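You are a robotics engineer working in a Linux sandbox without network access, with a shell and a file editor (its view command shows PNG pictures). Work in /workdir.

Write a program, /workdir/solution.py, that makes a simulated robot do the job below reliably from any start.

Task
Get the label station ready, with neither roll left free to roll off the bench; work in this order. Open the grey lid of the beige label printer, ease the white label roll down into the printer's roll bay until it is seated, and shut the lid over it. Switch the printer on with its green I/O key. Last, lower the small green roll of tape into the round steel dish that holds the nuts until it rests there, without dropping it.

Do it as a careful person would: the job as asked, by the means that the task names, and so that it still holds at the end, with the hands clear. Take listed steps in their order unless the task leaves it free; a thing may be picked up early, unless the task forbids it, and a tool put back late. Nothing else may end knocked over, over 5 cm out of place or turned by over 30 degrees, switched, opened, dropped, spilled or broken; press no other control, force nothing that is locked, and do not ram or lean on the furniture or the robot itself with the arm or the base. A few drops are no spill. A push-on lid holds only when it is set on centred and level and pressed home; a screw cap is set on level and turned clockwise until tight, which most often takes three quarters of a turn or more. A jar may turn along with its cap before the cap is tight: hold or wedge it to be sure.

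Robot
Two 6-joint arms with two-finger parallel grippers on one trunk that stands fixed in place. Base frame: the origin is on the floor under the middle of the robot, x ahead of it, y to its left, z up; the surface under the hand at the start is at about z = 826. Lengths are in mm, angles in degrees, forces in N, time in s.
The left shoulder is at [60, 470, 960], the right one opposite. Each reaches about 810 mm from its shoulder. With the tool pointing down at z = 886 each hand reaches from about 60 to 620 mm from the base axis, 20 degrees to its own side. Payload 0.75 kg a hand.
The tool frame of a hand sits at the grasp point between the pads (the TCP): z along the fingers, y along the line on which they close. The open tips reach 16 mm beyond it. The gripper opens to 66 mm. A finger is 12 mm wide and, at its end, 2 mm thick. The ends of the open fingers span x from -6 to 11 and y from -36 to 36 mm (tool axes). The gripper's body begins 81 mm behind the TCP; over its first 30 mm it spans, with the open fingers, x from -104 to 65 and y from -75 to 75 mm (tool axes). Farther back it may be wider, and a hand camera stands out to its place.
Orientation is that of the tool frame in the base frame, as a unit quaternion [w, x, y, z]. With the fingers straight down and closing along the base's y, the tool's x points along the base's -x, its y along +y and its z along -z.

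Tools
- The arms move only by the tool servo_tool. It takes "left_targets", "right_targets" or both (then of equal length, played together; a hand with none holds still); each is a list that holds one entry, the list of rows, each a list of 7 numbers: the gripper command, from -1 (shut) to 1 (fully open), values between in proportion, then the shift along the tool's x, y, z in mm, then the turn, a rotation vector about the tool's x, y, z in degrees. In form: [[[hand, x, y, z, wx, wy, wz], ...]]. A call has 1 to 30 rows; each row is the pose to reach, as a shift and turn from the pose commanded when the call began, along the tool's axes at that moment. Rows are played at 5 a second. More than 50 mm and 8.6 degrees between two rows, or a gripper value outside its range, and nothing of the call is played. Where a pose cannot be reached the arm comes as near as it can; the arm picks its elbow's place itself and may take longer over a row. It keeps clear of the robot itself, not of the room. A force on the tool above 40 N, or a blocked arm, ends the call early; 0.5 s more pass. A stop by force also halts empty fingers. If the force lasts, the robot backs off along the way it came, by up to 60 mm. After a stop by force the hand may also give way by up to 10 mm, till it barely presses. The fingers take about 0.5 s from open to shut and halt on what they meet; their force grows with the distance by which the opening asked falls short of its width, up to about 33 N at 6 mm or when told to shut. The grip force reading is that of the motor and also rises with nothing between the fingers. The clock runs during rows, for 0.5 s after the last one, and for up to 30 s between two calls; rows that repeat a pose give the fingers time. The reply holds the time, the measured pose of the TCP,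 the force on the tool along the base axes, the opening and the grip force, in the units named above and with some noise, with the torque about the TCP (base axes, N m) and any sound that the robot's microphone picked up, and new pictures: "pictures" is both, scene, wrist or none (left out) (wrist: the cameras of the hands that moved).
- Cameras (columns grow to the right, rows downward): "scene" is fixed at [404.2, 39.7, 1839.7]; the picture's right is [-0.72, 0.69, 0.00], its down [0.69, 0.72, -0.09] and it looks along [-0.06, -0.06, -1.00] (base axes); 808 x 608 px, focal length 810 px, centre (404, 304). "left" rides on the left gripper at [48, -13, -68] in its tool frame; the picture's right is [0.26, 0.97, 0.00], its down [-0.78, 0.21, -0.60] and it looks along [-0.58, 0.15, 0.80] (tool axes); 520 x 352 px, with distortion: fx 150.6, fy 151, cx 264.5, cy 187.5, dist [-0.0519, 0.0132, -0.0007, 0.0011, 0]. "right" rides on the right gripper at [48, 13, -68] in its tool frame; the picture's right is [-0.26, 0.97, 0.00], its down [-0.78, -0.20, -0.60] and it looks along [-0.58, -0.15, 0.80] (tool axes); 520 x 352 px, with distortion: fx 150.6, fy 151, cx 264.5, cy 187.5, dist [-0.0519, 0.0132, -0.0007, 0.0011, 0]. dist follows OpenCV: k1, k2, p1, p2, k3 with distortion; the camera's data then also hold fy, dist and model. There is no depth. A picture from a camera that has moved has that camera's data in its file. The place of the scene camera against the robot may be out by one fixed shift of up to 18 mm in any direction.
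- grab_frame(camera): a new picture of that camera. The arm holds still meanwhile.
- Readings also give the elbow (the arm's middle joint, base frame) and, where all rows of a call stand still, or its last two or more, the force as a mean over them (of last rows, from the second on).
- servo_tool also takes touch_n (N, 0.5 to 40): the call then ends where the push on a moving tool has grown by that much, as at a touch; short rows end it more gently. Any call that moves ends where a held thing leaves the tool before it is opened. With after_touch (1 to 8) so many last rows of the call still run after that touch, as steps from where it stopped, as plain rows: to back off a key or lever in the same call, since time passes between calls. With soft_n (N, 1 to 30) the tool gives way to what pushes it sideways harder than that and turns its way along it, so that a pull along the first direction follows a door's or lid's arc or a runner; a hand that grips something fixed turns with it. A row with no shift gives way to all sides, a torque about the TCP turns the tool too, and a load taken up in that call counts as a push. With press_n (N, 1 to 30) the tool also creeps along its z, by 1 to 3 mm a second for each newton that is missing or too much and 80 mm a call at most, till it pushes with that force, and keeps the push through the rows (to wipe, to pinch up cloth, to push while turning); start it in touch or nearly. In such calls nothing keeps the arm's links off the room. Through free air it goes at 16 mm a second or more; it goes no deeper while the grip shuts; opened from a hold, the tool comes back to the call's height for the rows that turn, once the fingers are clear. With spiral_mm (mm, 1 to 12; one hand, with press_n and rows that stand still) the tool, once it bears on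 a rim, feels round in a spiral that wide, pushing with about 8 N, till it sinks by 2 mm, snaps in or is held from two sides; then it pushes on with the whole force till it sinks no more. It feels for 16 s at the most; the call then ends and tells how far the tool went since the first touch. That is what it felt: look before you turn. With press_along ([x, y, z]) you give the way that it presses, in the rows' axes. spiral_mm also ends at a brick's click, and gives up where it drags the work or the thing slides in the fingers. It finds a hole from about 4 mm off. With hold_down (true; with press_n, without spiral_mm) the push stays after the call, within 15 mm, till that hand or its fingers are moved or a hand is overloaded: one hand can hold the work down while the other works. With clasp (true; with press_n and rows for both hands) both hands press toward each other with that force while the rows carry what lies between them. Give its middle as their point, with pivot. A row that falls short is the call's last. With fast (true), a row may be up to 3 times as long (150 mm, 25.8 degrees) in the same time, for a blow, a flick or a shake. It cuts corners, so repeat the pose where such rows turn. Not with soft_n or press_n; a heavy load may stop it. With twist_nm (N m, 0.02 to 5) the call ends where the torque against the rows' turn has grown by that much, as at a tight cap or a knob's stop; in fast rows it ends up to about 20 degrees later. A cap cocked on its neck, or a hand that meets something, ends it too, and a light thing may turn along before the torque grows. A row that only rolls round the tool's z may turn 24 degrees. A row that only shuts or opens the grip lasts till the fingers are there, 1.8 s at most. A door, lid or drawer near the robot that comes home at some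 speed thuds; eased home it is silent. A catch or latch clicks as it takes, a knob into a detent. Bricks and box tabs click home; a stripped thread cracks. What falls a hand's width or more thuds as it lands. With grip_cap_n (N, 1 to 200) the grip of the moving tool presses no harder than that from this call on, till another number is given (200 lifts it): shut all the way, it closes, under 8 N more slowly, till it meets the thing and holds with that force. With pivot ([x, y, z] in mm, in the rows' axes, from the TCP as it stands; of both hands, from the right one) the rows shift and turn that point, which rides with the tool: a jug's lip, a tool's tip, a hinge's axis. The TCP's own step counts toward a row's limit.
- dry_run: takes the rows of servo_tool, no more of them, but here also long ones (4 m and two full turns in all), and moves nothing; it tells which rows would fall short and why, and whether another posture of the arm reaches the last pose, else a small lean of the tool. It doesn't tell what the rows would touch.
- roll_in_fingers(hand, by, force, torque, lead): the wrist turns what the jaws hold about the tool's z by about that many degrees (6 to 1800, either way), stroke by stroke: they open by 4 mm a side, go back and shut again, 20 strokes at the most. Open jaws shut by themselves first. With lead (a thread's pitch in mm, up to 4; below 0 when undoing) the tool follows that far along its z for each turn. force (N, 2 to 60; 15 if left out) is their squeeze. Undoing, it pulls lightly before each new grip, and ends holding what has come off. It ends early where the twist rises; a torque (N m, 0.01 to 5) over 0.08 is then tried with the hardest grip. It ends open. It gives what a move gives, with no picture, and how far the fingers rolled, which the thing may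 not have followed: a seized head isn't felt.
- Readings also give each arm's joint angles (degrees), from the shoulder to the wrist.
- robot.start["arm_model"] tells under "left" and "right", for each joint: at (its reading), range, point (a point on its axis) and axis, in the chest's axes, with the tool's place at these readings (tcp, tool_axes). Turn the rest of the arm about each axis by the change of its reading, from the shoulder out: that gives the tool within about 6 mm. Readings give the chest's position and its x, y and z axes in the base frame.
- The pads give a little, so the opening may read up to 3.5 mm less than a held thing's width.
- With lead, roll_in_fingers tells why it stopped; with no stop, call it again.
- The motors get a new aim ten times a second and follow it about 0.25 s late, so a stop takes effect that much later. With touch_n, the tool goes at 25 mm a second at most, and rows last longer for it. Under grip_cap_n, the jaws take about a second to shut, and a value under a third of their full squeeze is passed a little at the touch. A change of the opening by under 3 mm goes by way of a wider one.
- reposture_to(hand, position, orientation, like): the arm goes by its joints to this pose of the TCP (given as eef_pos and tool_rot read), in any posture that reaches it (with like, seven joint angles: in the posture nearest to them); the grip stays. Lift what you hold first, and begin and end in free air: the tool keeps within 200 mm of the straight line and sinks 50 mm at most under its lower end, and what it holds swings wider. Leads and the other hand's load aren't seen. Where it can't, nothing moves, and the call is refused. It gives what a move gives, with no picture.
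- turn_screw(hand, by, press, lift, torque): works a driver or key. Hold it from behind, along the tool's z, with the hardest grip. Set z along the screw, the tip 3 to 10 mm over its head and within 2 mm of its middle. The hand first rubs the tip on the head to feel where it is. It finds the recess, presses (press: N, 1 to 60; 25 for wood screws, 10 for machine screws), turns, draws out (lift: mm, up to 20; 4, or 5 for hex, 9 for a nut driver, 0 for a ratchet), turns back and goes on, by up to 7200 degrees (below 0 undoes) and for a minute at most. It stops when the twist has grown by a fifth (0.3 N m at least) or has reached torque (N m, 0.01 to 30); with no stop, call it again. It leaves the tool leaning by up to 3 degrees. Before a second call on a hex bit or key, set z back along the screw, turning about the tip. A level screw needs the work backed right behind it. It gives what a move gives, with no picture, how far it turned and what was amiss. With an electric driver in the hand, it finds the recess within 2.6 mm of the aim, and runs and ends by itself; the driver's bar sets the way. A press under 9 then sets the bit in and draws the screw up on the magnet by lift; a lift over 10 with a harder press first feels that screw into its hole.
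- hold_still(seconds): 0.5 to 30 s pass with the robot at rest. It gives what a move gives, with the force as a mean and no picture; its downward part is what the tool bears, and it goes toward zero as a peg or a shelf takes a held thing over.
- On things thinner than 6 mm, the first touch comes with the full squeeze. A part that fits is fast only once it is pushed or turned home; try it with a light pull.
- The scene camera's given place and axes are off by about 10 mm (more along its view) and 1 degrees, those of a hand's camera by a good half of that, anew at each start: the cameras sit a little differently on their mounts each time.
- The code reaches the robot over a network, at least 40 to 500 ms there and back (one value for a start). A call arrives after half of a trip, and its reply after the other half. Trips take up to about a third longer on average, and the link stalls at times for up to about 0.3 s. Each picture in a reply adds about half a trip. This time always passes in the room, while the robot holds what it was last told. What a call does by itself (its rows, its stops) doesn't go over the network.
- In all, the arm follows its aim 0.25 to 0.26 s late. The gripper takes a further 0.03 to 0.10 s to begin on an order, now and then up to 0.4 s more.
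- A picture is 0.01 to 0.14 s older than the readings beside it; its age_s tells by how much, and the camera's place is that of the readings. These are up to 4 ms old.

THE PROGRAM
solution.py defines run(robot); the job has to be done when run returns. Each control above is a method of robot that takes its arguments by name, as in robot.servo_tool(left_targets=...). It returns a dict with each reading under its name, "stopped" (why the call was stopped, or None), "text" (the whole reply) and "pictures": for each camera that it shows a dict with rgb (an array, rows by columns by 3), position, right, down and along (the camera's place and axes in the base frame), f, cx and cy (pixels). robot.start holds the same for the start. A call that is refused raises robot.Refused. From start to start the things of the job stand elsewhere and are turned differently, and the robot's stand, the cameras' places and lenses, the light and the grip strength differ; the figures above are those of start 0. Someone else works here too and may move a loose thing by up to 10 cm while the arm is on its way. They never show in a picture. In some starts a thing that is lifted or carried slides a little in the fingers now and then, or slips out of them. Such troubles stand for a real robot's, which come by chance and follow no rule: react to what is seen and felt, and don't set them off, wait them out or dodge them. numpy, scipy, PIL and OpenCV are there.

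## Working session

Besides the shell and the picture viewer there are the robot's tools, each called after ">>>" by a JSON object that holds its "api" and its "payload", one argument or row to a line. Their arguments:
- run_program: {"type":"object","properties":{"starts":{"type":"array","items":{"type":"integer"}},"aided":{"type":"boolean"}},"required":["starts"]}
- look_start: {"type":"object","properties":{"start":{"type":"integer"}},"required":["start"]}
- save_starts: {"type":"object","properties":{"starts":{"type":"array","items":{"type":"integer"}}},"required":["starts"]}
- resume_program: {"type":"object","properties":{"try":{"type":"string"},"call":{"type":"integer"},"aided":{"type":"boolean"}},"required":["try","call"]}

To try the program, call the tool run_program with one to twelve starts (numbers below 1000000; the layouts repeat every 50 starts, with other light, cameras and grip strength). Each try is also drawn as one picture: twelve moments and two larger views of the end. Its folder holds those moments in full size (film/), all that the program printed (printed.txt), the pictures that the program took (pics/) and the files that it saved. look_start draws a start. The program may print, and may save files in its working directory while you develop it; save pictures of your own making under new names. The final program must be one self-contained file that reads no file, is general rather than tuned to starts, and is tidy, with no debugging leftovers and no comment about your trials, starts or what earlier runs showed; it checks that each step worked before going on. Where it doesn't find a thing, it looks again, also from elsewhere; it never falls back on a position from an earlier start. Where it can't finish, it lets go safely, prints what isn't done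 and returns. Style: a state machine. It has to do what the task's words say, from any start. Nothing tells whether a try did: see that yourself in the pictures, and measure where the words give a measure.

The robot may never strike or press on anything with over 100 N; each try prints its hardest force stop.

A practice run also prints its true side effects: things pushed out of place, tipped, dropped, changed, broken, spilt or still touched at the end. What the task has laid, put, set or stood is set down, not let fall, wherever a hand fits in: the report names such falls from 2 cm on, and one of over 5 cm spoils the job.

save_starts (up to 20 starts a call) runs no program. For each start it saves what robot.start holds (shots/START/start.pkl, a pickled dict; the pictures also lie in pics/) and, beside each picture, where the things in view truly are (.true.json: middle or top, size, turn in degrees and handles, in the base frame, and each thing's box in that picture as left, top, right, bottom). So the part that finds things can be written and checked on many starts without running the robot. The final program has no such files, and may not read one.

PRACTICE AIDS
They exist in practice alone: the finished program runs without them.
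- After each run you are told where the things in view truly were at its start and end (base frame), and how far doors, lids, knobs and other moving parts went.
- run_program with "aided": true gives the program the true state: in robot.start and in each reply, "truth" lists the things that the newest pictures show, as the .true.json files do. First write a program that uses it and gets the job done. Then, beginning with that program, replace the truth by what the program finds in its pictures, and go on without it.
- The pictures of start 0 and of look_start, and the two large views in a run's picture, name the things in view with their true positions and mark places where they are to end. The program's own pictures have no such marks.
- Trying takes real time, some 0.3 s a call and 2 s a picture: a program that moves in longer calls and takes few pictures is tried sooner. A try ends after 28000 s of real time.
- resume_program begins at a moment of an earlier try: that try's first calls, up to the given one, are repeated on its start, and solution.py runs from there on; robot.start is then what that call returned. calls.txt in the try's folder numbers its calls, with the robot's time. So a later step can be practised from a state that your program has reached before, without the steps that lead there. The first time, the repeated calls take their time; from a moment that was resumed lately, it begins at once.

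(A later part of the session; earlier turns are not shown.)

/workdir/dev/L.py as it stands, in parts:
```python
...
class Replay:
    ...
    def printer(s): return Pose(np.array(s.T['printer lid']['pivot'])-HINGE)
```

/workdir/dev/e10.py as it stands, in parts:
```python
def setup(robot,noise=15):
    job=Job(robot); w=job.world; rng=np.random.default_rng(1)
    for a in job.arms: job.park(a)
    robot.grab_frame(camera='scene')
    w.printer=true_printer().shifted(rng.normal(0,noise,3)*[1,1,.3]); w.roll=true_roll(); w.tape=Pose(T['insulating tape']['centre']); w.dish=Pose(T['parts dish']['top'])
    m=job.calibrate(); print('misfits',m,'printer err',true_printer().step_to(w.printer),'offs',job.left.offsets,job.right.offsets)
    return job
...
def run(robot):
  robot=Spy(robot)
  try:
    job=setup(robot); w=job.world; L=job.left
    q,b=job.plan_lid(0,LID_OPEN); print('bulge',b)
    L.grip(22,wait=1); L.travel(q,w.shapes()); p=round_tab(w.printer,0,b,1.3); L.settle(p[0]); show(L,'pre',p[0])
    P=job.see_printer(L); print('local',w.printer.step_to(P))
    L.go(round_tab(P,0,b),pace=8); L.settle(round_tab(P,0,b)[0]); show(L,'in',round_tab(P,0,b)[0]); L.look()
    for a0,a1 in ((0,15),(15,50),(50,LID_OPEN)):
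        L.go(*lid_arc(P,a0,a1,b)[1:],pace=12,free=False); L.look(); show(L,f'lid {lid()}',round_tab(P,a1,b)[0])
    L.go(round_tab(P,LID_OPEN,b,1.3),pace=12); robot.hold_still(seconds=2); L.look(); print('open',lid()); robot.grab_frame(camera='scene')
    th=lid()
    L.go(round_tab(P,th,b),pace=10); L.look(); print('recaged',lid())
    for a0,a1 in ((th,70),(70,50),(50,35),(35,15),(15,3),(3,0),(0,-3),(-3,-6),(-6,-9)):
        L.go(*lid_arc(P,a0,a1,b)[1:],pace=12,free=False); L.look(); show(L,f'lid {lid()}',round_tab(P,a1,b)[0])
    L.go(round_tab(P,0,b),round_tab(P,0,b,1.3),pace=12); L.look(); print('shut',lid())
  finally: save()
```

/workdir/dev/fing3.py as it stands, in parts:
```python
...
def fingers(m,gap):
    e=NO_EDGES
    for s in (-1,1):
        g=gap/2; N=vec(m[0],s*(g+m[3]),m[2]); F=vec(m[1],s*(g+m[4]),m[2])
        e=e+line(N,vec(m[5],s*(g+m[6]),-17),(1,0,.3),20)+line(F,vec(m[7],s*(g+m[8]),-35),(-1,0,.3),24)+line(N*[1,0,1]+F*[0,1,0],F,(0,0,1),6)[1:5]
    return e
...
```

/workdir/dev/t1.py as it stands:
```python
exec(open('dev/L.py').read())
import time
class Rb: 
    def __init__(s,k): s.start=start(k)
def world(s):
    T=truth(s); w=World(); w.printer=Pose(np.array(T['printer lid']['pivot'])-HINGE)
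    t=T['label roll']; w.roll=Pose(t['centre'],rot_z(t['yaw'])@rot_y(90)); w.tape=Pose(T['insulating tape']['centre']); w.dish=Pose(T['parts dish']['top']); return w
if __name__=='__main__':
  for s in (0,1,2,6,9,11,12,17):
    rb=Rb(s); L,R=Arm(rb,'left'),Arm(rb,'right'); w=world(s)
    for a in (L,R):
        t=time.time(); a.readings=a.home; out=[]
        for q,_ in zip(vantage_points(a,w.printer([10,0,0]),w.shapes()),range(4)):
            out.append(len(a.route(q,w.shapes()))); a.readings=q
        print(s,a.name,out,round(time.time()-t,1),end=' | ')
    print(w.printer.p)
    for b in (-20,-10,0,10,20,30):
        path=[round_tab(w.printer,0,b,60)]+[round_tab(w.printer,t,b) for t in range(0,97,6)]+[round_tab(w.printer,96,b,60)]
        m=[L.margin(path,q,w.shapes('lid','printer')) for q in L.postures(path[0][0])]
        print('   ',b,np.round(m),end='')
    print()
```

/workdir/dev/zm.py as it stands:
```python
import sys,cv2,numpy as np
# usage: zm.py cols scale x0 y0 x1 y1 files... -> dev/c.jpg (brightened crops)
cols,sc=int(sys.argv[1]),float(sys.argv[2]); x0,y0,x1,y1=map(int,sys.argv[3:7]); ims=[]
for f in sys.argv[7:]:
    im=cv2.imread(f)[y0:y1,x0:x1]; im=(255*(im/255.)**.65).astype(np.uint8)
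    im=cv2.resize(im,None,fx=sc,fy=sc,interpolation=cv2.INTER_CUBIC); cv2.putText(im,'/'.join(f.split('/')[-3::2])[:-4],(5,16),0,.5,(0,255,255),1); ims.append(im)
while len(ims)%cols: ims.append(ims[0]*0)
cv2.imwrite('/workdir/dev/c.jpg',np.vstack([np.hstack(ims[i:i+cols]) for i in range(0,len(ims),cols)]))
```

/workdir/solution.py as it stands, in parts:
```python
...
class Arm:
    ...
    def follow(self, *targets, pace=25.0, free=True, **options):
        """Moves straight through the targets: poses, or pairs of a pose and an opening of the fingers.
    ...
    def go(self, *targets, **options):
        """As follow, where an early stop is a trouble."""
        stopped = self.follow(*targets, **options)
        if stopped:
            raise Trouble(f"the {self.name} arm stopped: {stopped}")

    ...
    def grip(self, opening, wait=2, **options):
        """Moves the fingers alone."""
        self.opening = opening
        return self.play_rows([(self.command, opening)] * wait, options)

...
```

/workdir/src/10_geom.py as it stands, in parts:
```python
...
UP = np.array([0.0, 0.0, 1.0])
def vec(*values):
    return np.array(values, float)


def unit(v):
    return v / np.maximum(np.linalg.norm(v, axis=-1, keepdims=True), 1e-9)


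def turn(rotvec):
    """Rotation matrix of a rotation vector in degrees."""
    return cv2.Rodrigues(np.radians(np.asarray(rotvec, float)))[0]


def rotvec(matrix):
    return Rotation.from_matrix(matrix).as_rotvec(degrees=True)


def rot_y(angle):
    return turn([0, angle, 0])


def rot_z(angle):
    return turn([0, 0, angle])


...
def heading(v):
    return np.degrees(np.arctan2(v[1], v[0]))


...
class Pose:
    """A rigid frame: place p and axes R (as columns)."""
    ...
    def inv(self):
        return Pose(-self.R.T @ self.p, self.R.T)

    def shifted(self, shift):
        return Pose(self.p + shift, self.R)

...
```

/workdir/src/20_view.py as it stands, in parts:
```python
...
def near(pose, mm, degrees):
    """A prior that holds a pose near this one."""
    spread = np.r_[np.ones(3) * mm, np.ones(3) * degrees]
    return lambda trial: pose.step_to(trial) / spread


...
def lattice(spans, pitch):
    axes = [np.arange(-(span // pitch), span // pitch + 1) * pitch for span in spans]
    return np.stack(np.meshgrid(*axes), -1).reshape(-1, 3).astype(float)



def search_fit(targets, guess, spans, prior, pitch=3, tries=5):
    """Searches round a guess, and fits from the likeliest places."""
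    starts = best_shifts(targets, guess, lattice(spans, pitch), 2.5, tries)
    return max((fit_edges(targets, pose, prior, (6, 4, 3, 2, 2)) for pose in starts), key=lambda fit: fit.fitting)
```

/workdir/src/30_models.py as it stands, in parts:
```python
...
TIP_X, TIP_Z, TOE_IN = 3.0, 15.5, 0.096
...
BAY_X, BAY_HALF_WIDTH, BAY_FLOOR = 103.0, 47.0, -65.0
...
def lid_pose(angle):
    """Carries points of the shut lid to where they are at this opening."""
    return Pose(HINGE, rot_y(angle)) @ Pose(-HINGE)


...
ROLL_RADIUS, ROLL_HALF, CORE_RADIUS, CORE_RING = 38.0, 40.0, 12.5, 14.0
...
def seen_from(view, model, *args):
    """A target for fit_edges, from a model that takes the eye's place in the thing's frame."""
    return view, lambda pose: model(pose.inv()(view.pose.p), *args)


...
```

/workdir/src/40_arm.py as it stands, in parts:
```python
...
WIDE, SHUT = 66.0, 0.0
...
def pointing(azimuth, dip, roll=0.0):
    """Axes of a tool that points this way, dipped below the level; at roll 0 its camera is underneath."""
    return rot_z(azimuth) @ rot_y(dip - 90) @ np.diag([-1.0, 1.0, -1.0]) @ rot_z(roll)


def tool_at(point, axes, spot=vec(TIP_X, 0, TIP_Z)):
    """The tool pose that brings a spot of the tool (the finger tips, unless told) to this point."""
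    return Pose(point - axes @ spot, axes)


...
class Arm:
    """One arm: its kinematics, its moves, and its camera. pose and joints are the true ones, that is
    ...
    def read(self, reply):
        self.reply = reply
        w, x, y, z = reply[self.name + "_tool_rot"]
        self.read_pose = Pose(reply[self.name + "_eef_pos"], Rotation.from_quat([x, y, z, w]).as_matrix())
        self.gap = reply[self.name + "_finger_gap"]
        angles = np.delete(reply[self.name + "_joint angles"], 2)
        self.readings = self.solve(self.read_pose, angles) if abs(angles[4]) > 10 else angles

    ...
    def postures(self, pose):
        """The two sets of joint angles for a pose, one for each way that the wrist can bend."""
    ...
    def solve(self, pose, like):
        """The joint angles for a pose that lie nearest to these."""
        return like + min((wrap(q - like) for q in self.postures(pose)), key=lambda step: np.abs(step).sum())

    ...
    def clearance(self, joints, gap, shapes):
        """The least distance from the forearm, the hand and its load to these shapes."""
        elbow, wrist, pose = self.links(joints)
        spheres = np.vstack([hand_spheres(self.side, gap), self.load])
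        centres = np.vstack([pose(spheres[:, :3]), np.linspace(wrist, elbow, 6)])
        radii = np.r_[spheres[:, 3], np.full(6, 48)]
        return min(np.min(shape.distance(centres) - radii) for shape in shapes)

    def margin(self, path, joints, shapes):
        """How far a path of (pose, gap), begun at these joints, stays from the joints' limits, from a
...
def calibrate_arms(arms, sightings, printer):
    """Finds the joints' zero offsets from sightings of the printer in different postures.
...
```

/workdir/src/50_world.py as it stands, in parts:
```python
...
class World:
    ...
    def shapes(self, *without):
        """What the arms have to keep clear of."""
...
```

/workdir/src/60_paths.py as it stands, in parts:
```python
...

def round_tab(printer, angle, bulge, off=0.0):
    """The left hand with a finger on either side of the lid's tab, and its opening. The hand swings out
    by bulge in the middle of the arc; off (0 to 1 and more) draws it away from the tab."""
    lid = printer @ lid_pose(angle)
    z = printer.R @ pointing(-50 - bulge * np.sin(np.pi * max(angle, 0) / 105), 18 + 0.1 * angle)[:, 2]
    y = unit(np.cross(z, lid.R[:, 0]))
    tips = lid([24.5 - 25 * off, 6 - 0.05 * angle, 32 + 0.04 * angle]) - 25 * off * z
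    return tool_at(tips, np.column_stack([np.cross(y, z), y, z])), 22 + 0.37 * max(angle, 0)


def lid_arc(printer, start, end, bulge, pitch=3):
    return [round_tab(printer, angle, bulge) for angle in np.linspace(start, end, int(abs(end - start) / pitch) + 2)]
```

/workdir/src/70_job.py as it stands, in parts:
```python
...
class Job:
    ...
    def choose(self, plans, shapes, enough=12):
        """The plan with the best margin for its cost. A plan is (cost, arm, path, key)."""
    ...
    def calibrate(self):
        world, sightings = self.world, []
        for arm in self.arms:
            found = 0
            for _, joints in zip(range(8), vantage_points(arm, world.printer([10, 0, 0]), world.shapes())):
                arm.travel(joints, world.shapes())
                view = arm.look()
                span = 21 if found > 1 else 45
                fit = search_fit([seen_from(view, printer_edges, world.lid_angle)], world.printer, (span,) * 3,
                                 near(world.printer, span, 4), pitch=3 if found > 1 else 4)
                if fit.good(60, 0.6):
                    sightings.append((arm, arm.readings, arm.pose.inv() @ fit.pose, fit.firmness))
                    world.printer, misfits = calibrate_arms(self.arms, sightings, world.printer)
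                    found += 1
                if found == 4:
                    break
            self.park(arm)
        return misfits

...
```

View /workdir/dev/c.jpg

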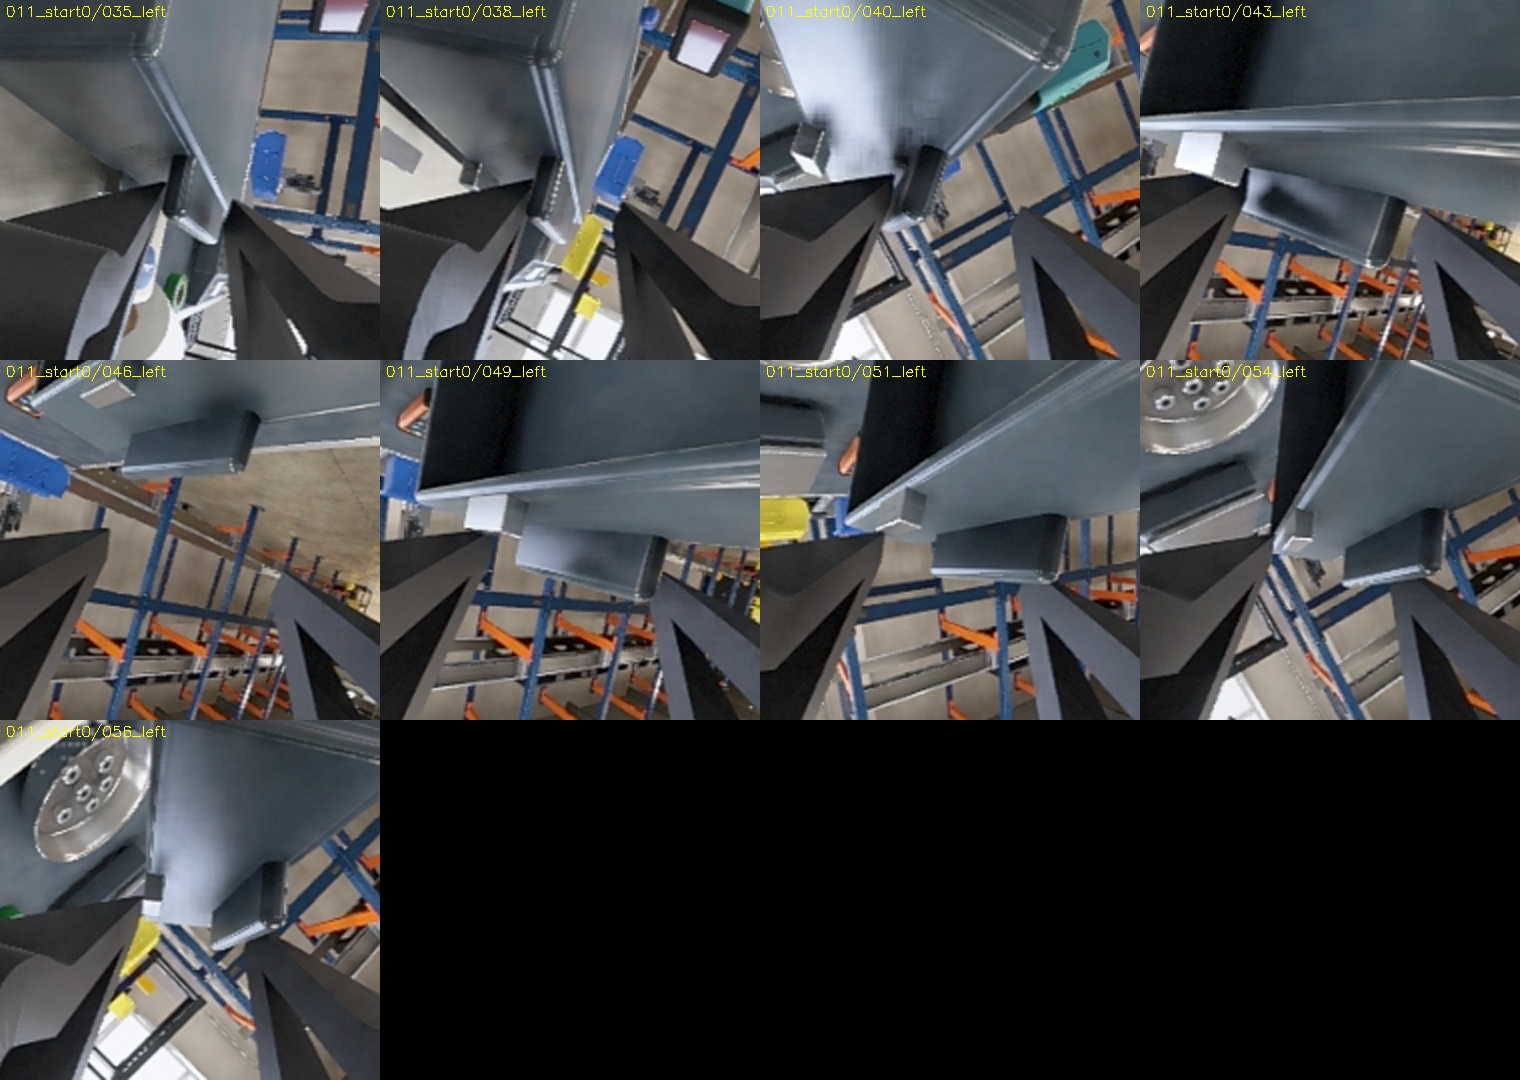

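```bash
cd /workdir && python3 - <<'E'
s=open('src/60_paths.py').read()
i=s.index('def round_tab'); j=s.index('def lid_arc')
s=s[:i]+'''TAB_POINTS = vec(24, 0, 32) + lattice((8, 30, 3), 1)
TAB_SLACK = 11.0


def round_tab(printer, angle, bulge, off=0.0):
    """The left hand with a finger loosely on either side of the lid's tab, and its opening. The hand
    swings out by bulge in the middle of the arc; off (0 to 1 and more) draws it away from the tab."""
    lid = printer @ lid_pose(angle)
    z = printer.R @ pointing(-50 - bulge * np.sin(np.pi * max(angle, 0) / 105), 18 + 0.1 * angle)[:, 2]
    y = unit(np.cross(z, lid.R[:, 0]))
    pose = tool_at(lid([24, 6, 32]), np.column_stack([np.cross(y, z), y, z]))
    x, across, depth = (pose.inv()(lid(TAB_POINTS)) - vec(TIP_X, 0, TIP_Z)).T * vec(1, 1, -1)[:, None]
    across = across[(depth > 0) & (x < 7 + 0.21 * depth)]
    shift = y * (across.min() + across.max()) / 2 - 25 * off * (z + lid.R[:, 0])
    return pose.shifted(shift), np.ptp(across) + TAB_SLACK


'''+s[j:]
open('src/60_paths.py','w').write(s)
E
cat > dev/t2.py <<'E'
__name__='x'
exec(open('dev/t1.py').read())
P=Pose()
for b in (0,12,24):
  for t in (0,15,30,45,60,70,80,94):
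    p,g=round_tab(P,t,b); l=lid_pose(t).inv()
    print(b,t,round(g,1),'lower tip',l(p([3,g/2,15.5])),'upper tip',l(p([3,-g/2,15.5])))
E
python3 dev/t2.py
```

```text
0 0 28.6 lower tip [24.    1.71 42.12] upper tip [24.   12.89 15.77]
0 15 24.0 lower tip [24.    3.72 41.95] upper tip [24.    9.08 18.56]
0 30 17.4 lower tip [24.    5.88 40.6 ] upper tip [24.    6.13 23.16]
0 45 23.5 lower tip [24.    8.76 45.1 ] upper tip [24.    3.92 22.13]
0 60 29.3 lower tip [24.   13.13 48.36] upper tip [24.    1.42 21.51]
0 70 32.3 lower tip [24.   16.11 49.42] upper tip [24.   -0.08 21.53]
0 80 34.5 lower tip [24.   18.75 49.82] upper tip [24.   -1.33 21.76]
0 94 36.0 lower tip [24.   21.66 49.71] upper tip [24.   -2.2  22.72]
12 0 28.6 lower tip [24.    1.71 42.12] upper tip [24.   12.89 15.77]
12 15 23.7 lower tip [24.    3.74 41.54] upper tip [24.    9.21 18.43]
12 30 19.7 lower tip [24.    5.19 40.99] upper tip [24.    6.96 21.4 ]
12 45 18.4 lower tip [24.    6.46 41.64] upper tip [24.    5.58 23.27]
12 60 23.1 lower tip [24.    8.81 45.15] upper tip [24.    3.98 22.53]
12 70 26.6 lower tip [24.   11.38 47.35] upper tip [24.    2.59 22.26]
12 80 30.0 lower tip [24.   14.7  49.01] upper tip [24.    1.03 22.29]
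12 94 34.7 lower tip [24.   19.79 49.84] upper tip [24.   -1.43 22.38]
24 0 28.6 lower tip [24.    1.71 42.12] upper tip [24.   12.89 15.77]
24 15 23.8 lower tip [24.    3.7  41.33] upper tip [24.    9.39 18.26]
24 30 21.4 lower tip [24.    4.54 40.98] upper tip [24.    7.97 19.85]
24 45 19.6 lower tip [24.    5.16 40.82] upper tip [24.    7.01 21.3 ]
24 60 17.7 lower tip [24.    6.24 41.12] upper tip [24.    5.78 23.4 ]
24 70 21.5 lower tip [24.    7.91 44.07] upper tip [24.    4.55 22.87]
24 80 26.0 lower tip [24.   11.16 47.2 ] upper tip [24.    2.8  22.58]
24 94 32.7 lower tip [24.   17.92 49.74] upper tip [24.   -0.32 22.59]
```

```bash
cd /workdir && python3 - <<'E'
s=open('src/60_paths.py').read()
s=s.replace("np.ptp(across) + TAB_SLACK","np.ptp(across) + TAB_SLACK + 0.2 * angle * min(off, 1)")
open('src/60_paths.py','w').write(s)
s=open('dev/e10.py').read()
i=s.index('def run')
open('dev/S.py','w').write(s[:i])
s=s[i:].replace("L.go(*lid_arc","L.follow(*lid_arc").replace("L.grip(22,wait=1)","L.grip(28,wait=1)")
open('dev/e10.py','w').write(s)
E
cat > dev/mk.sh <<'E'
#!/bin/sh
cd /workdir; cat src/[0-8]*.py dev/H.py dev/S.py "$@" > solution.py; python3 -c "import solution"
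E
dev/mk.sh dev/e10.py
```

```text
(no output)
```

>>> {"api": "run_program", "payload": {
  "starts": [0,17],
  "aided": true
}}

```text
start 0: the program ran to its end; ended at 90 s after 61 calls; force stops 0; side effects: none; picture: runs/012_start0/film.png
truly, at the start (base frame, mm): printer lid middle [507.0, 45.0, 928.0], turned to -0.0 degrees (shut 0.0, open 105.0); label roll middle [345.0, -96.0, 864.0], turned -116.0 degrees; printer power key middle [405.0, 85.0, 901.0], slid to -0.0 (shut 0.0, open 2.0); insulating tape middle [364.0, -301.0, 835.0], turned 36.0 degrees; parts dish top [540.0, -160.0, 840.0], turned -90.0 degrees; print key middle [405.0, 5.0, 901.0], slid to -0.0 (shut 0.0, open 2.0); label printer middle [467.0, 45.0, 864.0], turned -90.0 degrees; nut middle [510.0, -172.0, 844.0], turned 25.0 degrees; nut middle [538.0, -163.0, 844.0], turned 2.0 degrees; nut middle [532.0, -130.0, 844.0], turned -21.0 degrees; nut middle [544.0, -191.0, 844.0], turned -90.0 degrees; steel parts dish middle [540.0, -160.0, 847.0], turned -90.0 degrees; nut middle [566.0, -176.0, 844.0], turned -67.0 degrees; nut middle [570.0, -149.0, 844.0], turned -44.0 degrees
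truly, at the end (base frame, mm): printer lid middle [507.0, 45.0, 928.0], turned to -0.0 degrees (shut 0.0, open 105.0); label roll middle [345.0, -96.0, 864.0], turned -116.0 degrees; printer's roll bay top [508.0, 45.0, 838.0], turned -90.0 degrees; printer power key middle [405.0, 85.0, 901.0], slid to -0.0 (shut 0.0, open 2.0); insulating tape middle [364.0, -301.0, 835.0], turned 36.0 degrees; parts dish top [540.0, -160.0, 840.0], turned -90.0 degrees; print key middle [405.0, 5.0, 901.0], slid to -0.0 (shut 0.0, open 2.0); label printer middle [467.0, 45.0, 864.0], turned -90.0 degrees; label printer cord middle [609.0, 137.0, 836.0]; nut middle [532.0, -130.0, 844.0], turned -21.0 degrees; nut middle [510.0, -172.0, 844.0], turned 25.0 degrees; nut middle [538.0, -163.0, 844.0], turned 2.0 degrees; steel parts dish middle [540.0, -160.0, 847.0], turned -90.0 degrees; scale power key middle [372.0, -610.0, 869.0], slid to -0.0 (shut 0.0, open 2.0); nut middle [570.0, -149.0, 844.0], turned -44.0 degrees; left bench drawer middle [456.0, -89.0, 679.0], slid to 0.0 (shut 0.0, open 360.0)
truly, parts that move: printer lid turns from 0 (shut) to 105 (open) degrees: -0 at the start, -0 to 92.5 on the way, -0 at the end; printer power key slides from 0 (shut) to 2 (open) mm: -0 at the start, -0 to -0 on the way, -0 at the end; print key slides from 0 (shut) to 2 (open) mm: -0 at the start, -0 to -0 on the way, -0 at the end; scale power key slides from 0 (shut) to 2 (open) mm: -0 at the start, -0 to -0 on the way, -0 at the end; tare key slides from 0 (shut) to 2 (open) mm: -0 at the start, -0 to -0 on the way, -0 at the end; scanner trigger slides from 0 (shut) to 4 (open) mm: -0 at the start, -0 to -0 on the way, -0 at the end; left bench drawer slides from 0 (shut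) to 360 (open) mm: 0 at the start, 0 to 0 on the way, 0 at the end
misfits [0.7 0.7 1.4 0.3 0.8 1.2 0.9 1.2] printer err [ 1.8 -0.4 -3.   0.   0.  -0.8] offs [ 0.7  0.3  0.2 -1.6 -1.6  2.2] [-1.2  0.1 -0.2  2.2  1.1  0.1]
bulge 4
pre      [25] l [367.8  86.6 943.9] [0.6 0.9 0.9 0.1 0.2 0.1] F [ 2.3 -3.6  6.3] gap 27.7 0.1 J [  52.   11.  131.    1.  -34. -105.]
local [-0.8 -2.1 -1.5  0.2 -0.1 -0.4]
in       [28] l [418.4  59.1 931.7] [ 0.   0.1  0.1  0.1 -0.   0. ] F [ 12.  -11.8  -6.7] gap 27.7 0.1 J [  48.   20.  119.   -6.  -31. -101.]
lid 11.9 [31] l [433.1  59.6 971.1] [ 1.3  1.9 -2.3  0.6  0.2  0.6] F [ 3.4 -2.  -7.7] gap 23.5 0.6 J [ 45.  16. 114. -18. -21. -72.]
lid 47.3 [33] l [ 501.2   55.8 1045.4] [-0.8 -0.2 -2.7  0.4  0.  -0.6] F [-15.2   9.4  -0.3] gap 23.4 0.3 J [  38.   17.   93. -104.  -17.   54.]
lid 92.5 [35] l [ 625.5   59.3 1062.3] [0.2 2.7 0.3 0.1 0.1 0.2] F [-22.6  12.1  -3.8] gap 35.3 0.1 J [  31.   38.   53. -144.  -34.  142.]
open 91.4
recaged 92.2
lid 70.5 [43] l [ 556.2   53.5 1065.2] [-1.1 -2.7 -1.4  0.1  0.  -0.3] F [ 19.6 -12.    1.1] gap 30.8 0.0 J [  34.   25.   76. -129.  -24.  103.]
lid 51.8 [45] l [ 501.3   56.1 1046.2] [-0.7  0.1 -1.8  0.1 -0.2 -0.2] F [14.5 -9.2 -3.9] gap 23.7 0.1 J [  38.   17.   93. -103.  -16.   53.]
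lid 36.8 [47] l [ 465.7   57.3 1021.6] [-0.6  0.9  0.   0.1 -0.5  0.3] F [12.1 -9.9 -3.8] gap 17.7 0.0 J [ 41.  14. 104. -62. -13.  -6.]
lid 11.5 [49] l [430.3  57.3 970.4] [-1.6 -0.5 -3.   0.2  0.3 -0. ] F [ 3.3 -0.9  5.4] gap 23.6 0.6 J [ 46.  16. 115. -19. -21. -71.]
   [50] t82 heard: click
lid 0.0  [51] l [420.5  58.8 938.5] [ 0.3  0.1 -1.7  0.2  0.3 -0.1] F [ 4.  -2.1  6.4] gap 27.7 0.4 J [ 47.  19. 118.  -9. -29. -95.]
lid -0.0 [53] l [417.8  59.  929.1] [-0.6 -0.  -2.5  0.3  0.2 -0.1] F [ 1.8 -3.5  6.8] gap 28.1 0.2 J [  48.   20.  119.   -6.  -31. -100.]
lid -0.0 [55] l [416.5  57.9 927.7] [-0.6 -1.4  4.7 -0.6 -0.5  0. ] F [-0.3 -0.8  8.8] gap 28.6 0.1 J [  48.   21.  120.   -5.  -34. -104.]
lid -0.0 [57] l [415.9  56.7 928.5] [-0.4 -2.9 14.2 -2.  -0.5  0.1] F [-5.2  3.8 19.1] gap 27.5 0.0 J [  48.   22.  120.   -5.  -36. -107.]
lid -0.0 [59] l [414.1  55.5 929.8] [-1.8 -4.5 24.1 -3.  -1.2 -0.2] F [-12.5   8.3  26.9] gap 28.5 0.1 J [  48.   22.  120.   -5.  -38. -110.]
shut -0.0

start 17: the program ran to its end; ended at 109 s after 62 calls; force stops 1, the hardest at 40 N; side effects: none; picture: runs/012_start17/film.png
truly, at the start (base frame, mm): printer lid middle [407.0, 95.0, 928.0], turned to -0.0 degrees (shut 0.0, open 105.0); label roll middle [236.0, -65.0, 864.0], turned -85.0 degrees; printer power key middle [305.0, 135.0, 901.0], slid to -0.0 (shut 0.0, open 2.0); insulating tape middle [261.0, -179.0, 835.0], turned 167.0 degrees; parts dish top [440.0, -110.0, 840.0], turned -90.0 degrees; print key middle [305.0, 55.0, 901.0], slid to -0.0 (shut 0.0, open 2.0); label printer middle [367.0, 95.0, 864.0], turned -90.0 degrees; nut middle [410.0, -122.0, 844.0], turned 25.0 degrees; nut middle [432.0, -80.0, 844.0], turned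 -21.0 degrees; nut middle [438.0, -113.0, 844.0], turned 2.0 degrees; nut middle [444.0, -141.0, 844.0], turned -90.0 degrees; steel parts dish middle [440.0, -110.0, 847.0], turned -90.0 degrees; nut middle [466.0, -126.0, 844.0], turned -67.0 degrees; nut middle [470.0, -99.0, 844.0], turned -44.0 degrees; label printer plug middle [535.0, 263.0, 906.0], turned 0.0 degrees; barcode scanner middle [588.0, -40.0, 922.0], turned -90.0 degrees
truly, at the end (base frame, mm): printer lid middle [407.0, 95.0, 928.0], turned to -0.0 degrees (shut 0.0, open 105.0); label roll middle [236.0, -65.0, 864.0], turned -85.0 degrees; printer power key middle [305.0, 135.0, 901.0], slid to -0.0 (shut 0.0, open 2.0); insulating tape middle [261.0, -179.0, 835.0], turned 167.0 degrees; parts dish top [440.0, -110.0, 840.0], turned -90.0 degrees; print key middle [305.0, 55.0, 901.0], slid to -0.0 (shut 0.0, open 2.0); label printer middle [367.0, 95.0, 864.0], turned -90.0 degrees; label printer cord middle [509.0, 187.0, 836.0]; scale power key middle [272.0, -560.0, 869.0], slid to -0.0 (shut 0.0, open 2.0); nut middle [432.0, -80.0, 844.0], turned -21.0 degrees; tare key middle [272.0, -600.0, 869.0], slid to -0.0 (shut 0.0, open 2.0); label printer plug middle [535.0, 263.0, 906.0], turned 0.0 degrees; nut middle [410.0, -122.0, 844.0], turned 25.0 degrees; nut middle [438.0, -113.0, 844.0], turned 2.0 degrees; steel parts dish middle [440.0, -110.0, 847.0], turned -90.0 degrees; parts scale middle [375.0, -485.0, 863.0], turned -90.0 degrees
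truly, parts that move: printer lid turns from 0 (shut) to 105 (open) degrees: -0 at the start, -0 to 92.9 on the way, -0 at the end; printer power key slides from 0 (shut) to 2 (open) mm: -0 at the start, -0 to -0 on the way, -0 at the end; print key slides from 0 (shut) to 2 (open) mm: -0 at the start, -0 to -0 on the way, -0 at the end; scale power key slides from 0 (shut) to 2 (open) mm: -0 at the start, -0 to -0 on the way, -0 at the end; tare key slides from 0 (shut) to 2 (open) mm: -0 at the start, -0 to -0 on the way, -0 at the end; scanner trigger slides from 0 (shut) to 4 (open) mm: -0 at the start, -0 to -0 on the way, -0 at the end
misfits [0.7 1.9 1.3 0.5 1.1 0.4 3.2 0.9] printer err [ 2.1  1.1 -3.9  0.   0.  -0.5] offs [ 0.   0.6  0.  -0.1 -0.8 -2.7] [-1.2 -0.1 -0.   2.9  0.3  1.4]
bulge 4
pre      [26] l [268.  137.8 942.9] [ 0.8  0.8  0.8 -0.   0.1 -0.1] F [ 3.7 -0.6  9.5] gap 28.1 0.1 J [  65.   -2.  151.   20.  -42. -115.]
local [-0.  -1.6 -0.9  0.2  0.  -0.3]
in       [29] l [319.7 109.8 931.4] [ 0.2 -1.4  0.1  0.1  0.1 -0.1] F [-7.2  8.4  4.1] gap 28.1 0.1 J [  57.    7.  141.    9.  -40. -109.]
lid 12.1 [32] l [334.  110.8 971. ] [ 1.   0.8 -2.1  0.5  0.1  0.3] F [  1.2  -1.7 -14.1] gap 23.6 0.0 J [ 53.   0. 137.   2. -27. -88.]
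lid 48.3 [34] l [ 403.5  109.3 1046.6] [ 0.2  0.5 -0.9  0.2 -0.2  0. ] F [-11.2   7.5   0.2] gap 23.3 0.7 J [ 42.  -2. 119. -75. -12.  26.]
lid 92.9 [36] l [ 527.1  111.3 1060.5] [ 0.4  1.  -0.6  0.  -0.   0.1] F [-15.2   7.2  -1.3] gap 35.5 0.0 J [  31.   14.   92. -125.  -22.  120.]
open 92.0
recaged 92.6
lid 71.9 [44] l [ 458.1  107.9 1066.9] [-0.7 -1.4  0.9  0.2 -0.2  0. ] F [11.7 -7.7 -2.4] gap 30.4 0.1 J [  36.    4.  106. -111.  -17.   84.]
lid 53.4 [46] l [ 404.   109.2 1048.8] [ 0.6  0.4  1.2  0.4 -0.2  0. ] F [12.6 -9.6 -2.3] gap 23.6 0.0 J [ 42.  -2. 118. -78. -12.  29.]
lid 37.4 [48] l [ 367.2  108.8 1022.3] [-0.4 -0.1  1.2 -0.  -0.  -0.2] F [ 11.  -11.   -1.9] gap 17.7 0.0 J [ 47.  -4. 128. -31. -14. -34.]
lid 12.3 [50] l [333.4 109.9 971.9] [ 0.4  0.  -1.2  0.2 -0.1 -0.2] F [ 0.5 -0.3  7.9] gap 23.9 0.6 J [ 53.   0. 137.   1. -28. -88.]
   [51] t98 heard: click
lid 0.4  [52] l [320.9 110.2 939.2] [-0.3 -0.7 -0.6  0.1  0.2 -0. ] F [ 1.2 -1.6  8.3] gap 27.8 0.3 J [  56.    6.  141.    8.  -38. -106.]
lid -0.0 [54] l [319.  110.7 931.2] [-0.5 -0.5 -0.1  0.   0.2  0.1] F [ 1.6 -1.   7.7] gap 27.7 0.0 J [  57.    7.  141.    9.  -40. -109.]
lid -0.0 [56] l [316.9 109.2 927.2] [-1.3 -2.2  4.5 -0.6 -0.6 -0.4] F [-0.1 -0.3  9.3] gap 28.7 0.0 J [  57.    9.  142.    8.  -44. -112.]
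lid -0.0 [58] l [315.6 107.8 927.8] [-1.7 -4.  13.8 -1.9 -0.7 -0.6] F [-9.9  9.  25.5] gap 27.6 0.2 J [  57.   10.  142.    8.  -46. -114.]
   [59] t106 stops so far: 1, the hardest at 40 N | stopped in row 3 (left hand): the force on the tool passed its limit at 40 N (the readings are from after the stop); the commanded pose is now the measured one
lid -0.0 [60] l [313.9 106.  930.6] [-3.  -6.1 25.2 -3.5 -1.1 -0.4] F [-2.3  4.2  0.3] gap 30.2 0.0 J [  58.   10.  142.    8.  -49. -117.]
   [61] t109 stops so far: 1, the hardest at 40 N
shut -0.0
```

```bash
cd /workdir
cat >> src/60_paths.py <<'E'


CORE_DEPTH, PAD_HEIGHT = 18.0, 7.2


def core_mouth(roll, end):
    """A frame in the mouth of a lying roll's core at one end, with x into the core and z up."""
    inward = -end * roll.R[:, 2]
    return Pose(roll.p - ROLL_HALF * inward, rot_z(heading(inward)))


def lower_tip_at(arm, point, axes, gap):
    return tool_at(point, axes, vec(TIP_X - 1, arm.side * gap / 2, TIP_Z)), gap


def into_core(arm, mouth, dip):
    """From a stand-off to where the lower finger is in the core and the upper one over the roll."""
    axes = mouth.R @ pointing(0, dip, -90 * arm.side)
    slope = np.radians(dip) - TOE_IN
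    stops = [(-45, 48), (-22, 5), (0, 0.5), (CORE_DEPTH * np.cos(slope), 1 - CORE_DEPTH * np.sin(slope))]
    return [lower_tip_at(arm, mouth([along, 0, up]), axes, WIDE) for along, up in stops]


def closing_on_wall(arm, mouth, dip):
    """The fingers close on the roll's wall, and follow it as it tilts over its far edge into line with them."""
    axes = mouth.R @ pointing(0, dip, -90 * arm.side)
    edge, path = vec(2 * ROLL_HALF, 0, -ROLL_RADIUS), []
    for tilt in np.linspace(0, dip - 3, 5):
        slope = np.radians(dip - tilt) - TOE_IN
        tip = vec(CORE_DEPTH * np.cos(slope), 0, PAD_HEIGHT - CORE_DEPTH * np.sin(slope))
        gap = (ROLL_RADIUS - tip[2]) / np.cos(np.radians(dip - tilt))
        path.append(lower_tip_at(arm, mouth(edge + rot_y(tilt) @ (tip - edge)), axes, gap - (1 if tilt else -2)))
    return path
E
python3 - <<'E'
s=open('/workdir/src/70_job.py').read()
s=s.replace('''        world, sightings = self.world, []
''','''        world, sightings, guess = self.world, [], self.world.printer
''').replace("calibrate_arms(self.arms, sightings, world.printer)","calibrate_arms(self.arms, sightings, guess)")
s+='''
    def plan_pinch(self):
        plans = []
        for arm in self.arms:
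            for end in (-1, 1):
                mouth = core_mouth(self.world.roll, end)
                for dip in range(20, 56, 5):
                    path = into_core(arm, mouth, dip) + closing_on_wall(arm, mouth, dip)[::2]
                    plans.append(((dip - 20) / 5 + 3 * (arm is self.left), arm, path, (arm, end, dip)))
        return self.choose(plans, self.world.shapes("roll"))

    def see_roll(self, arm, view, span):
        known = self.world.roll
        return search_fit([seen_from(view, roll_edges)], known, (span, span, 3),
                          near(known, vec(span, span, 2), vec(0.5, 0.5, 10)))
'''
open('/workdir/src/70_job.py','w').write(s)
s=open('/workdir/dev/S.py').read()
s=s.replace("*[1,1,.3]","*[1,1,0]")
open('/workdir/dev/S.py','w').write(s)
E
cat > dev/t3.py <<'E'
__name__='x'
exec(open('dev/t1.py').read())
for s in range(20):
    job=Job.__new__(Job); rb=Rb(s); job.left,job.right=job.arms=[Arm(rb,'left'),Arm(rb,'right')]; job.world=w=world(s)
    for a in job.arms: a.readings=a.home
    t=time.time()
    try:
        q,(a,end,dip)=job.plan_pinch(); m=core_mouth(w.roll,end)
        path=into_core(a,m,dip)+closing_on_wall(a,m,dip)
        print(s,w.roll.p,a.name,'az',round(heading(m.R[:,0])),'dip',dip,np.round(q),'margin',round(a.margin(path,q,w.shapes('roll'))),round(time.time()-t,2))
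    except Trouble as e: print(s,w.roll.p,heading(w.roll.R[:,2]),e)
E
python3 dev/t3.py
```

```text
0 [345. -96. 864.] right az 64 dip 20 [ 38.  -5. 150. -39. -40. -68.] margin 17 0.01
1 [237. -71. 864.] right az 86 dip 25 [ 41.  -8. 149. -71. -43. -49.] margin 16 0.02
2 [330. -30. 864.] right az 100 dip 20 [ 28.  17. 118.  88.  63. 139.] margin 15 0.01
3 [295. -93. 864.] right az 119 dip 20 [ 20.  22. 110.  69.  83. 138.] margin 17 0.01
4 [259. -82. 864.] right az -16 dip 20 [ 98.  34.  88. -60.  98.  39.] margin 17 0.01
5 [302. -61. 864.] right az 110 dip 20 [ 24.  18. 116.  78.  73. 138.] margin 17 0.01
6 [326. -22. 864.] right az -21 dip 20 [ 89.  49.  60. -64. 101.  25.] margin 17 0.01
7 [ 397. -234.  864.] right az -24 dip 20 [ 76.  18. 117. -69.  83.  45.] margin 17 0.01
8 [ 285. -104.  864.] left az -93 dip 20 [ 51.  20. 112. -70. -42. -43.] margin 12 0.02
9 [ 354. -152.  864.] right az 15 dip 20 [ 84.   2. 141. -94.  62.  51.] margin 17 0.01
10 [350. -60. 864.] right az -14 dip 20 [ 87.  35.  86. -67.  89.  33.] margin 17 0.01
11 [391. -76. 864.] right az 13 dip 20 [ 80.  15. 122. -93.  60.  43.] margin 17 0.01
12 [343. -84. 864.] right az 120 dip 25 [ 20.  28.  96.  64.  84. 146.] margin 20 0.02
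13 [276. -38. 864.] right az -36 dip 25 [ 90.  61.  34. -58. 120.  21.] margin 12 0.01
14 [ 304. -169.  864.] right az 43 dip 25 [  68.  -24.  163. -131.   31.   57.] margin 12 0.02
15 [ 353. -132.  864.] right az 13 dip 20 [ 85.   6. 135. -91.  63.  49.] margin 17 0.01
16 [339. -29. 864.] right az 95 dip 20 [ 29.  15. 121. -87. -59. -43.] margin 17 0.01
17 [236. -65. 864.] right az 95 dip 35 [ 40.  -5. 137. -99. -43. -27.] margin 12 0.02
18 [ 285. -162.  864.] right az 3 dip 20 [100.   9. 131. -72.  79.  49.] margin 17 0.01
19 [ 353. -167.  864.] right az -69 dip 40 [ 68.  48.  50. -36. 117.  40.] margin 17 0.03
```

```bash
cd /workdir && cat >> src/60_paths.py <<'E'


ROLL_AXES = rot_y(90)


def pinched_roll(arm):
    """Where a roll should be in the tool frame once it is pinched: x along its axis, z towards the fingers."""
    pose, _ = closing_on_wall(arm, Pose(), 3)[0]
    return pose.inv() @ Pose([ROLL_HALF, 0, 0])


def over_bay(arm, printer, held, height, tilt, lean):
    """The hand that holds the roll across the bay, its far end tilted down, leaning round its axis."""
    axes = rot_z(90 * arm.side) @ rot_y(tilt) @ turn([lean * arm.side, 0, 0])
    return printer @ Pose([BAY_X - 7, 3 * arm.side, height], axes) @ held.inv()
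E
cat > dev/t4.py <<'E'
__name__='x'
exec(open('dev/t1.py').read())
s=2; rb=Rb(s); R=Arm(rb,'right'); w=world(s)
h=pinched_roll(R); print(h.p,h.R)
for droop in (0,4,8):
  held=Pose(h.p,h.R@rot_y(droop))
  for tilt in (8,12,16):
    print('droop',droop,'tilt',tilt,end=' ')
    for lean in (0,15,30,45):
        p=over_bay(R,w.printer,held,0,tilt,lean); q=R.postures(p)
        print(lean,[round(R.clearance(q[0],29,[sh])) for sh in w.shapes('bench','printer','lid','left corner','right end','roll','tape')],end=' ')
    print(np.round(q[0]),np.round(q[1]))
E
python3 dev/t4.py
```

```text
[ 2.   22.85 37.9 ] [[-0.   -1.   -0.  ]
 [-0.05  0.   -1.  ]
 [ 1.    0.   -0.05]]
droop 0 tilt 8 0 [50, 6] 15 [47, 9] 30 [48, 13] 45 [44, 3] [  39.   51.   67.   99.   53. -162.] [ 39.  51.  67. -81. -53.  18.]
droop 0 tilt 12 0 [50, 15] 15 [47, 17] 30 [48, 22] 45 [44, 11] [  40.   50.   66.   93.   50. -156.] [ 40.  50.  66. -87. -50.  24.]
droop 0 tilt 16 0 [50, 24] 15 [47, 26] 30 [48, 31] 45 [44, 19] [  40.   49.   64.   86.   49. -150.] [ 40.  49.  64. -94. -49.  30.]
droop 4 tilt 8 0 [50, -2] 15 [50, 2] 30 [52, 8] 45 [51, -3] [  40.   50.   72.  107.   52. -170.] [ 40.  50.  72. -73. -52.  10.]
droop 4 tilt 12 0 [50, 6] 15 [50, 10] 30 [52, 16] 45 [51, 5] [  40.   49.   71.  101.   49. -164.] [ 40.  49.  71. -79. -49.  16.]
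droop 4 tilt 16 0 [50, 15] 15 [50, 18] 30 [52, 24] 45 [51, 13] [  40.   48.   69.   94.   47. -158.] [ 40.  48.  69. -86. -47.  22.]
droop 8 tilt 8 0 [50, -8] 15 [52, -1] 30 [56, 0] 45 [57, -9] [  40.   49.   75.  115.   52. -177.] [ 40.  49.  75. -65. -52.   3.]
droop 8 tilt 12 0 [50, -2] 15 [52, 3] 30 [56, 8] 45 [57, -1] [  41.   48.   75.  109.   49. -172.] [ 41.  48.  75. -71. -49.   8.]
droop 8 tilt 16 0 [50, 6] 15 [52, 11] 30 [56, 17] 45 [57, 7] [  41.   46.   74.  103.   46. -166.] [ 41.  46.  74. -77. -46.  14.]
```

```bash
cd /workdir && python3 - <<'E'
s=open('src/60_paths.py').read()
i=s.index('ROLL_AXES')
s=s[:i]+'''PINCH_GAP, DROOP = 29.0, 5.0
BAY_TILT, RIM_ROOM = 13.0, 2.0


def pinched_roll(arm):
    """Where a pinched roll should be in the tool frame: x along its axis, z towards the fingers."""
    tip = vec(TIP_X - 1, arm.side * PINCH_GAP / 2, TIP_Z)
    axes = pointing(0, -DROOP, -90 * arm.side).T
    return Pose(tip + axes @ vec(ROLL_HALF - CORE_DEPTH, 0, -10.5), axes)


def on_rim(arm, pose, gap):
    """A pose in the printer's frame, moved up or down till its lower finger is just over the bay's side wall."""
    depth = np.arange(0, 70, 0.5)
    back = pose(np.vstack([np.column_stack([x, arm.side * (gap / 2 + 3.2 + 0.38 * depth), TIP_Z - depth])
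                           for x in (7.8 + 0.23 * depth, -1.5 - 0.35 * depth)]))
    return pose.shifted(UP * (RIM_ROOM - back[np.abs(back[:, 1] + 56 * arm.side) < 9, 2].min()))


def into_bay(arm, held, lean):
    """In the printer's frame, the hand that holds the roll as deep in the bay as it can: crosswise, its far
    end tilted down, leaning round its axis."""
    axes = rot_z(90 * arm.side) @ rot_y(BAY_TILT) @ turn([lean * arm.side, 0, 0])
    return on_rim(arm, Pose([BAY_X - 6, 3 * arm.side, 0], axes) @ held.inv(), PINCH_GAP)


def letting_down(arm, start):
    """In the printer's frame: the fingers open, and the lower one dips over the wall and draws out of the
    core, so that the roll slides down it."""
    tip = start(vec(TIP_X - 1, arm.side * PINCH_GAP / 2, TIP_Z))
    upright = pointing(90 * arm.side, 30, -90 * arm.side)
    stages = [(start.R, 0, PINCH_GAP), (start.R, 0, PINCH_GAP + 5)]
    stages += [(turn(share * rotvec(upright @ start.R.T)) @ start.R, 3 * share, PINCH_GAP + 5 + 22 * share)
               for share in (0.25, 0.5, 0.75, 1)]
    stages += [(pointing(90 * arm.side, dip, -90 * arm.side), drawn, WIDE)
               for dip, drawn in ((38, 5), (46, 7), (54, 10), (54, 16), (54, 24))]
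    poses = [lower_tip_at(arm, vec(tip[0], tip[1] - drawn * arm.side, 0), axes, gap) for axes, drawn, gap in stages]
    return [(on_rim(arm, pose, gap), gap) for pose, gap in poses]
'''
open('src/60_paths.py','w').write(s)
s=open('src/70_job.py').read()
s+='''
    def plan_bay(self, arm, held):
        printer, plans = self.world.printer, []
        for lean in range(0, 41, 5):
            start = into_bay(arm, held, lean)
            path = [(start.shifted(75 * UP), PINCH_GAP)] + letting_down(arm, start)
            plans.append((lean / 10, arm, [(printer @ pose, gap) for pose, gap in path], lean))
        return self.choose(plans, self.world.shapes("printer", "roll"), 8)
'''
open('src/70_job.py','w').write(s)
E
cat > dev/t4.py <<'E'
__name__='x'
exec(open('dev/t1.py').read())
for s in (0,1,12,9):
    job=Job.__new__(Job); rb=Rb(s); job.left,job.right=job.arms=[Arm(rb,'left'),Arm(rb,'right')]; job.world=w=world(s); w.lid_angle=92
    for a in job.arms:
        a.readings=a.home; held=pinched_roll(a)
        try: q,lean=job.plan_bay(a,held)
        except Trouble as e: print(s,a.name,e); continue
        st=into_bay(a,held,lean); print(s,a.name,lean,np.round(q),'roll centre',(st@held).p)
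        if s==0:
          for p,g in letting_down(a,st):
            q=a.solve(w.printer@p,q); print('   ',p(vec(2,a.side*g/2,15.5)),g,np.round(q),[round(a.clearance(q,g,[sh])) for sh in w.shapes('printer','roll','tape','right end')])
E
python3 dev/t4.py
```

```text
0 left 0 [ 24.  34.  84. -86. -65. -27.] roll centre [97.  -3.   0.9]
    [97.   16.07 16.08] 29.0 [ 24.  41.  86. -81. -66. -37.] [44, 32, 121, 49, 51, 157]
    [97.   16.07 16.08] 34.0 [ 24.  41.  86. -82. -66. -37.] [46, 32, 118, 49, 52, 157]
    [97.   16.82 11.17] 39.5 [ 25.  40.  85. -88. -62. -32.] [55, 30, 113, 49, 53, 156]
    [97.   17.57  6.48] 45.0 [ 26.  38.  83. -94. -59. -26.] [64, 28, 109, 49, 55, 156]
    [97.   18.32  3.12] 50.5 [  27.   37.   81. -102.  -56.  -19.] [66, 25, 104, 49, 58, 155]
    [97.   19.07  0.5 ] 56.0 [  28.   37.   79. -110.  -54.  -11.] [68, 21, 98, 49, 62, 150]
    [97.   21.07 -2.91] 66.0 [  30.   37.   74. -123.  -54.    1.] [70, 15, 86, 49, 62, 141]
    [97.   23.07 -6.02] 66.0 [  32.   38.   68. -135.  -56.   12.] [68, 12, 79, 49, 63, 132]
    [97.   26.07 -8.13] 66.0 [  34.   40.   62. -146.  -60.   22.] [66, 10, 73, 49, 69, 124]
    [97.   32.07 -4.32] 66.0 [  34.   39.   63. -146.  -61.   21.] [70, 11, 73, 49, 67, 131]
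    [97.   40.07  0.95] 66.0 [  33.   38.   64. -146.  -61.   20.] [75, 14, 73, 49, 65, 140]
0 right no hand can get there
1 left 0 [ 16.  14. 118. -85. -73. -41.] roll centre [97.  -3.   0.9]
1 right no hand can get there
12 left 0 [ 13.  28.  93. -90. -75. -31.] roll centre [97.  -3.   0.9]
12 right no hand can get there
9 left 0 [ 27.  26.  97. -82. -63. -33.] roll centre [97.  -3.   0.9]
9 right 10 [ 36.  34.  83. -80. -53. -17.] roll centre [97.    3.    3.32]
```

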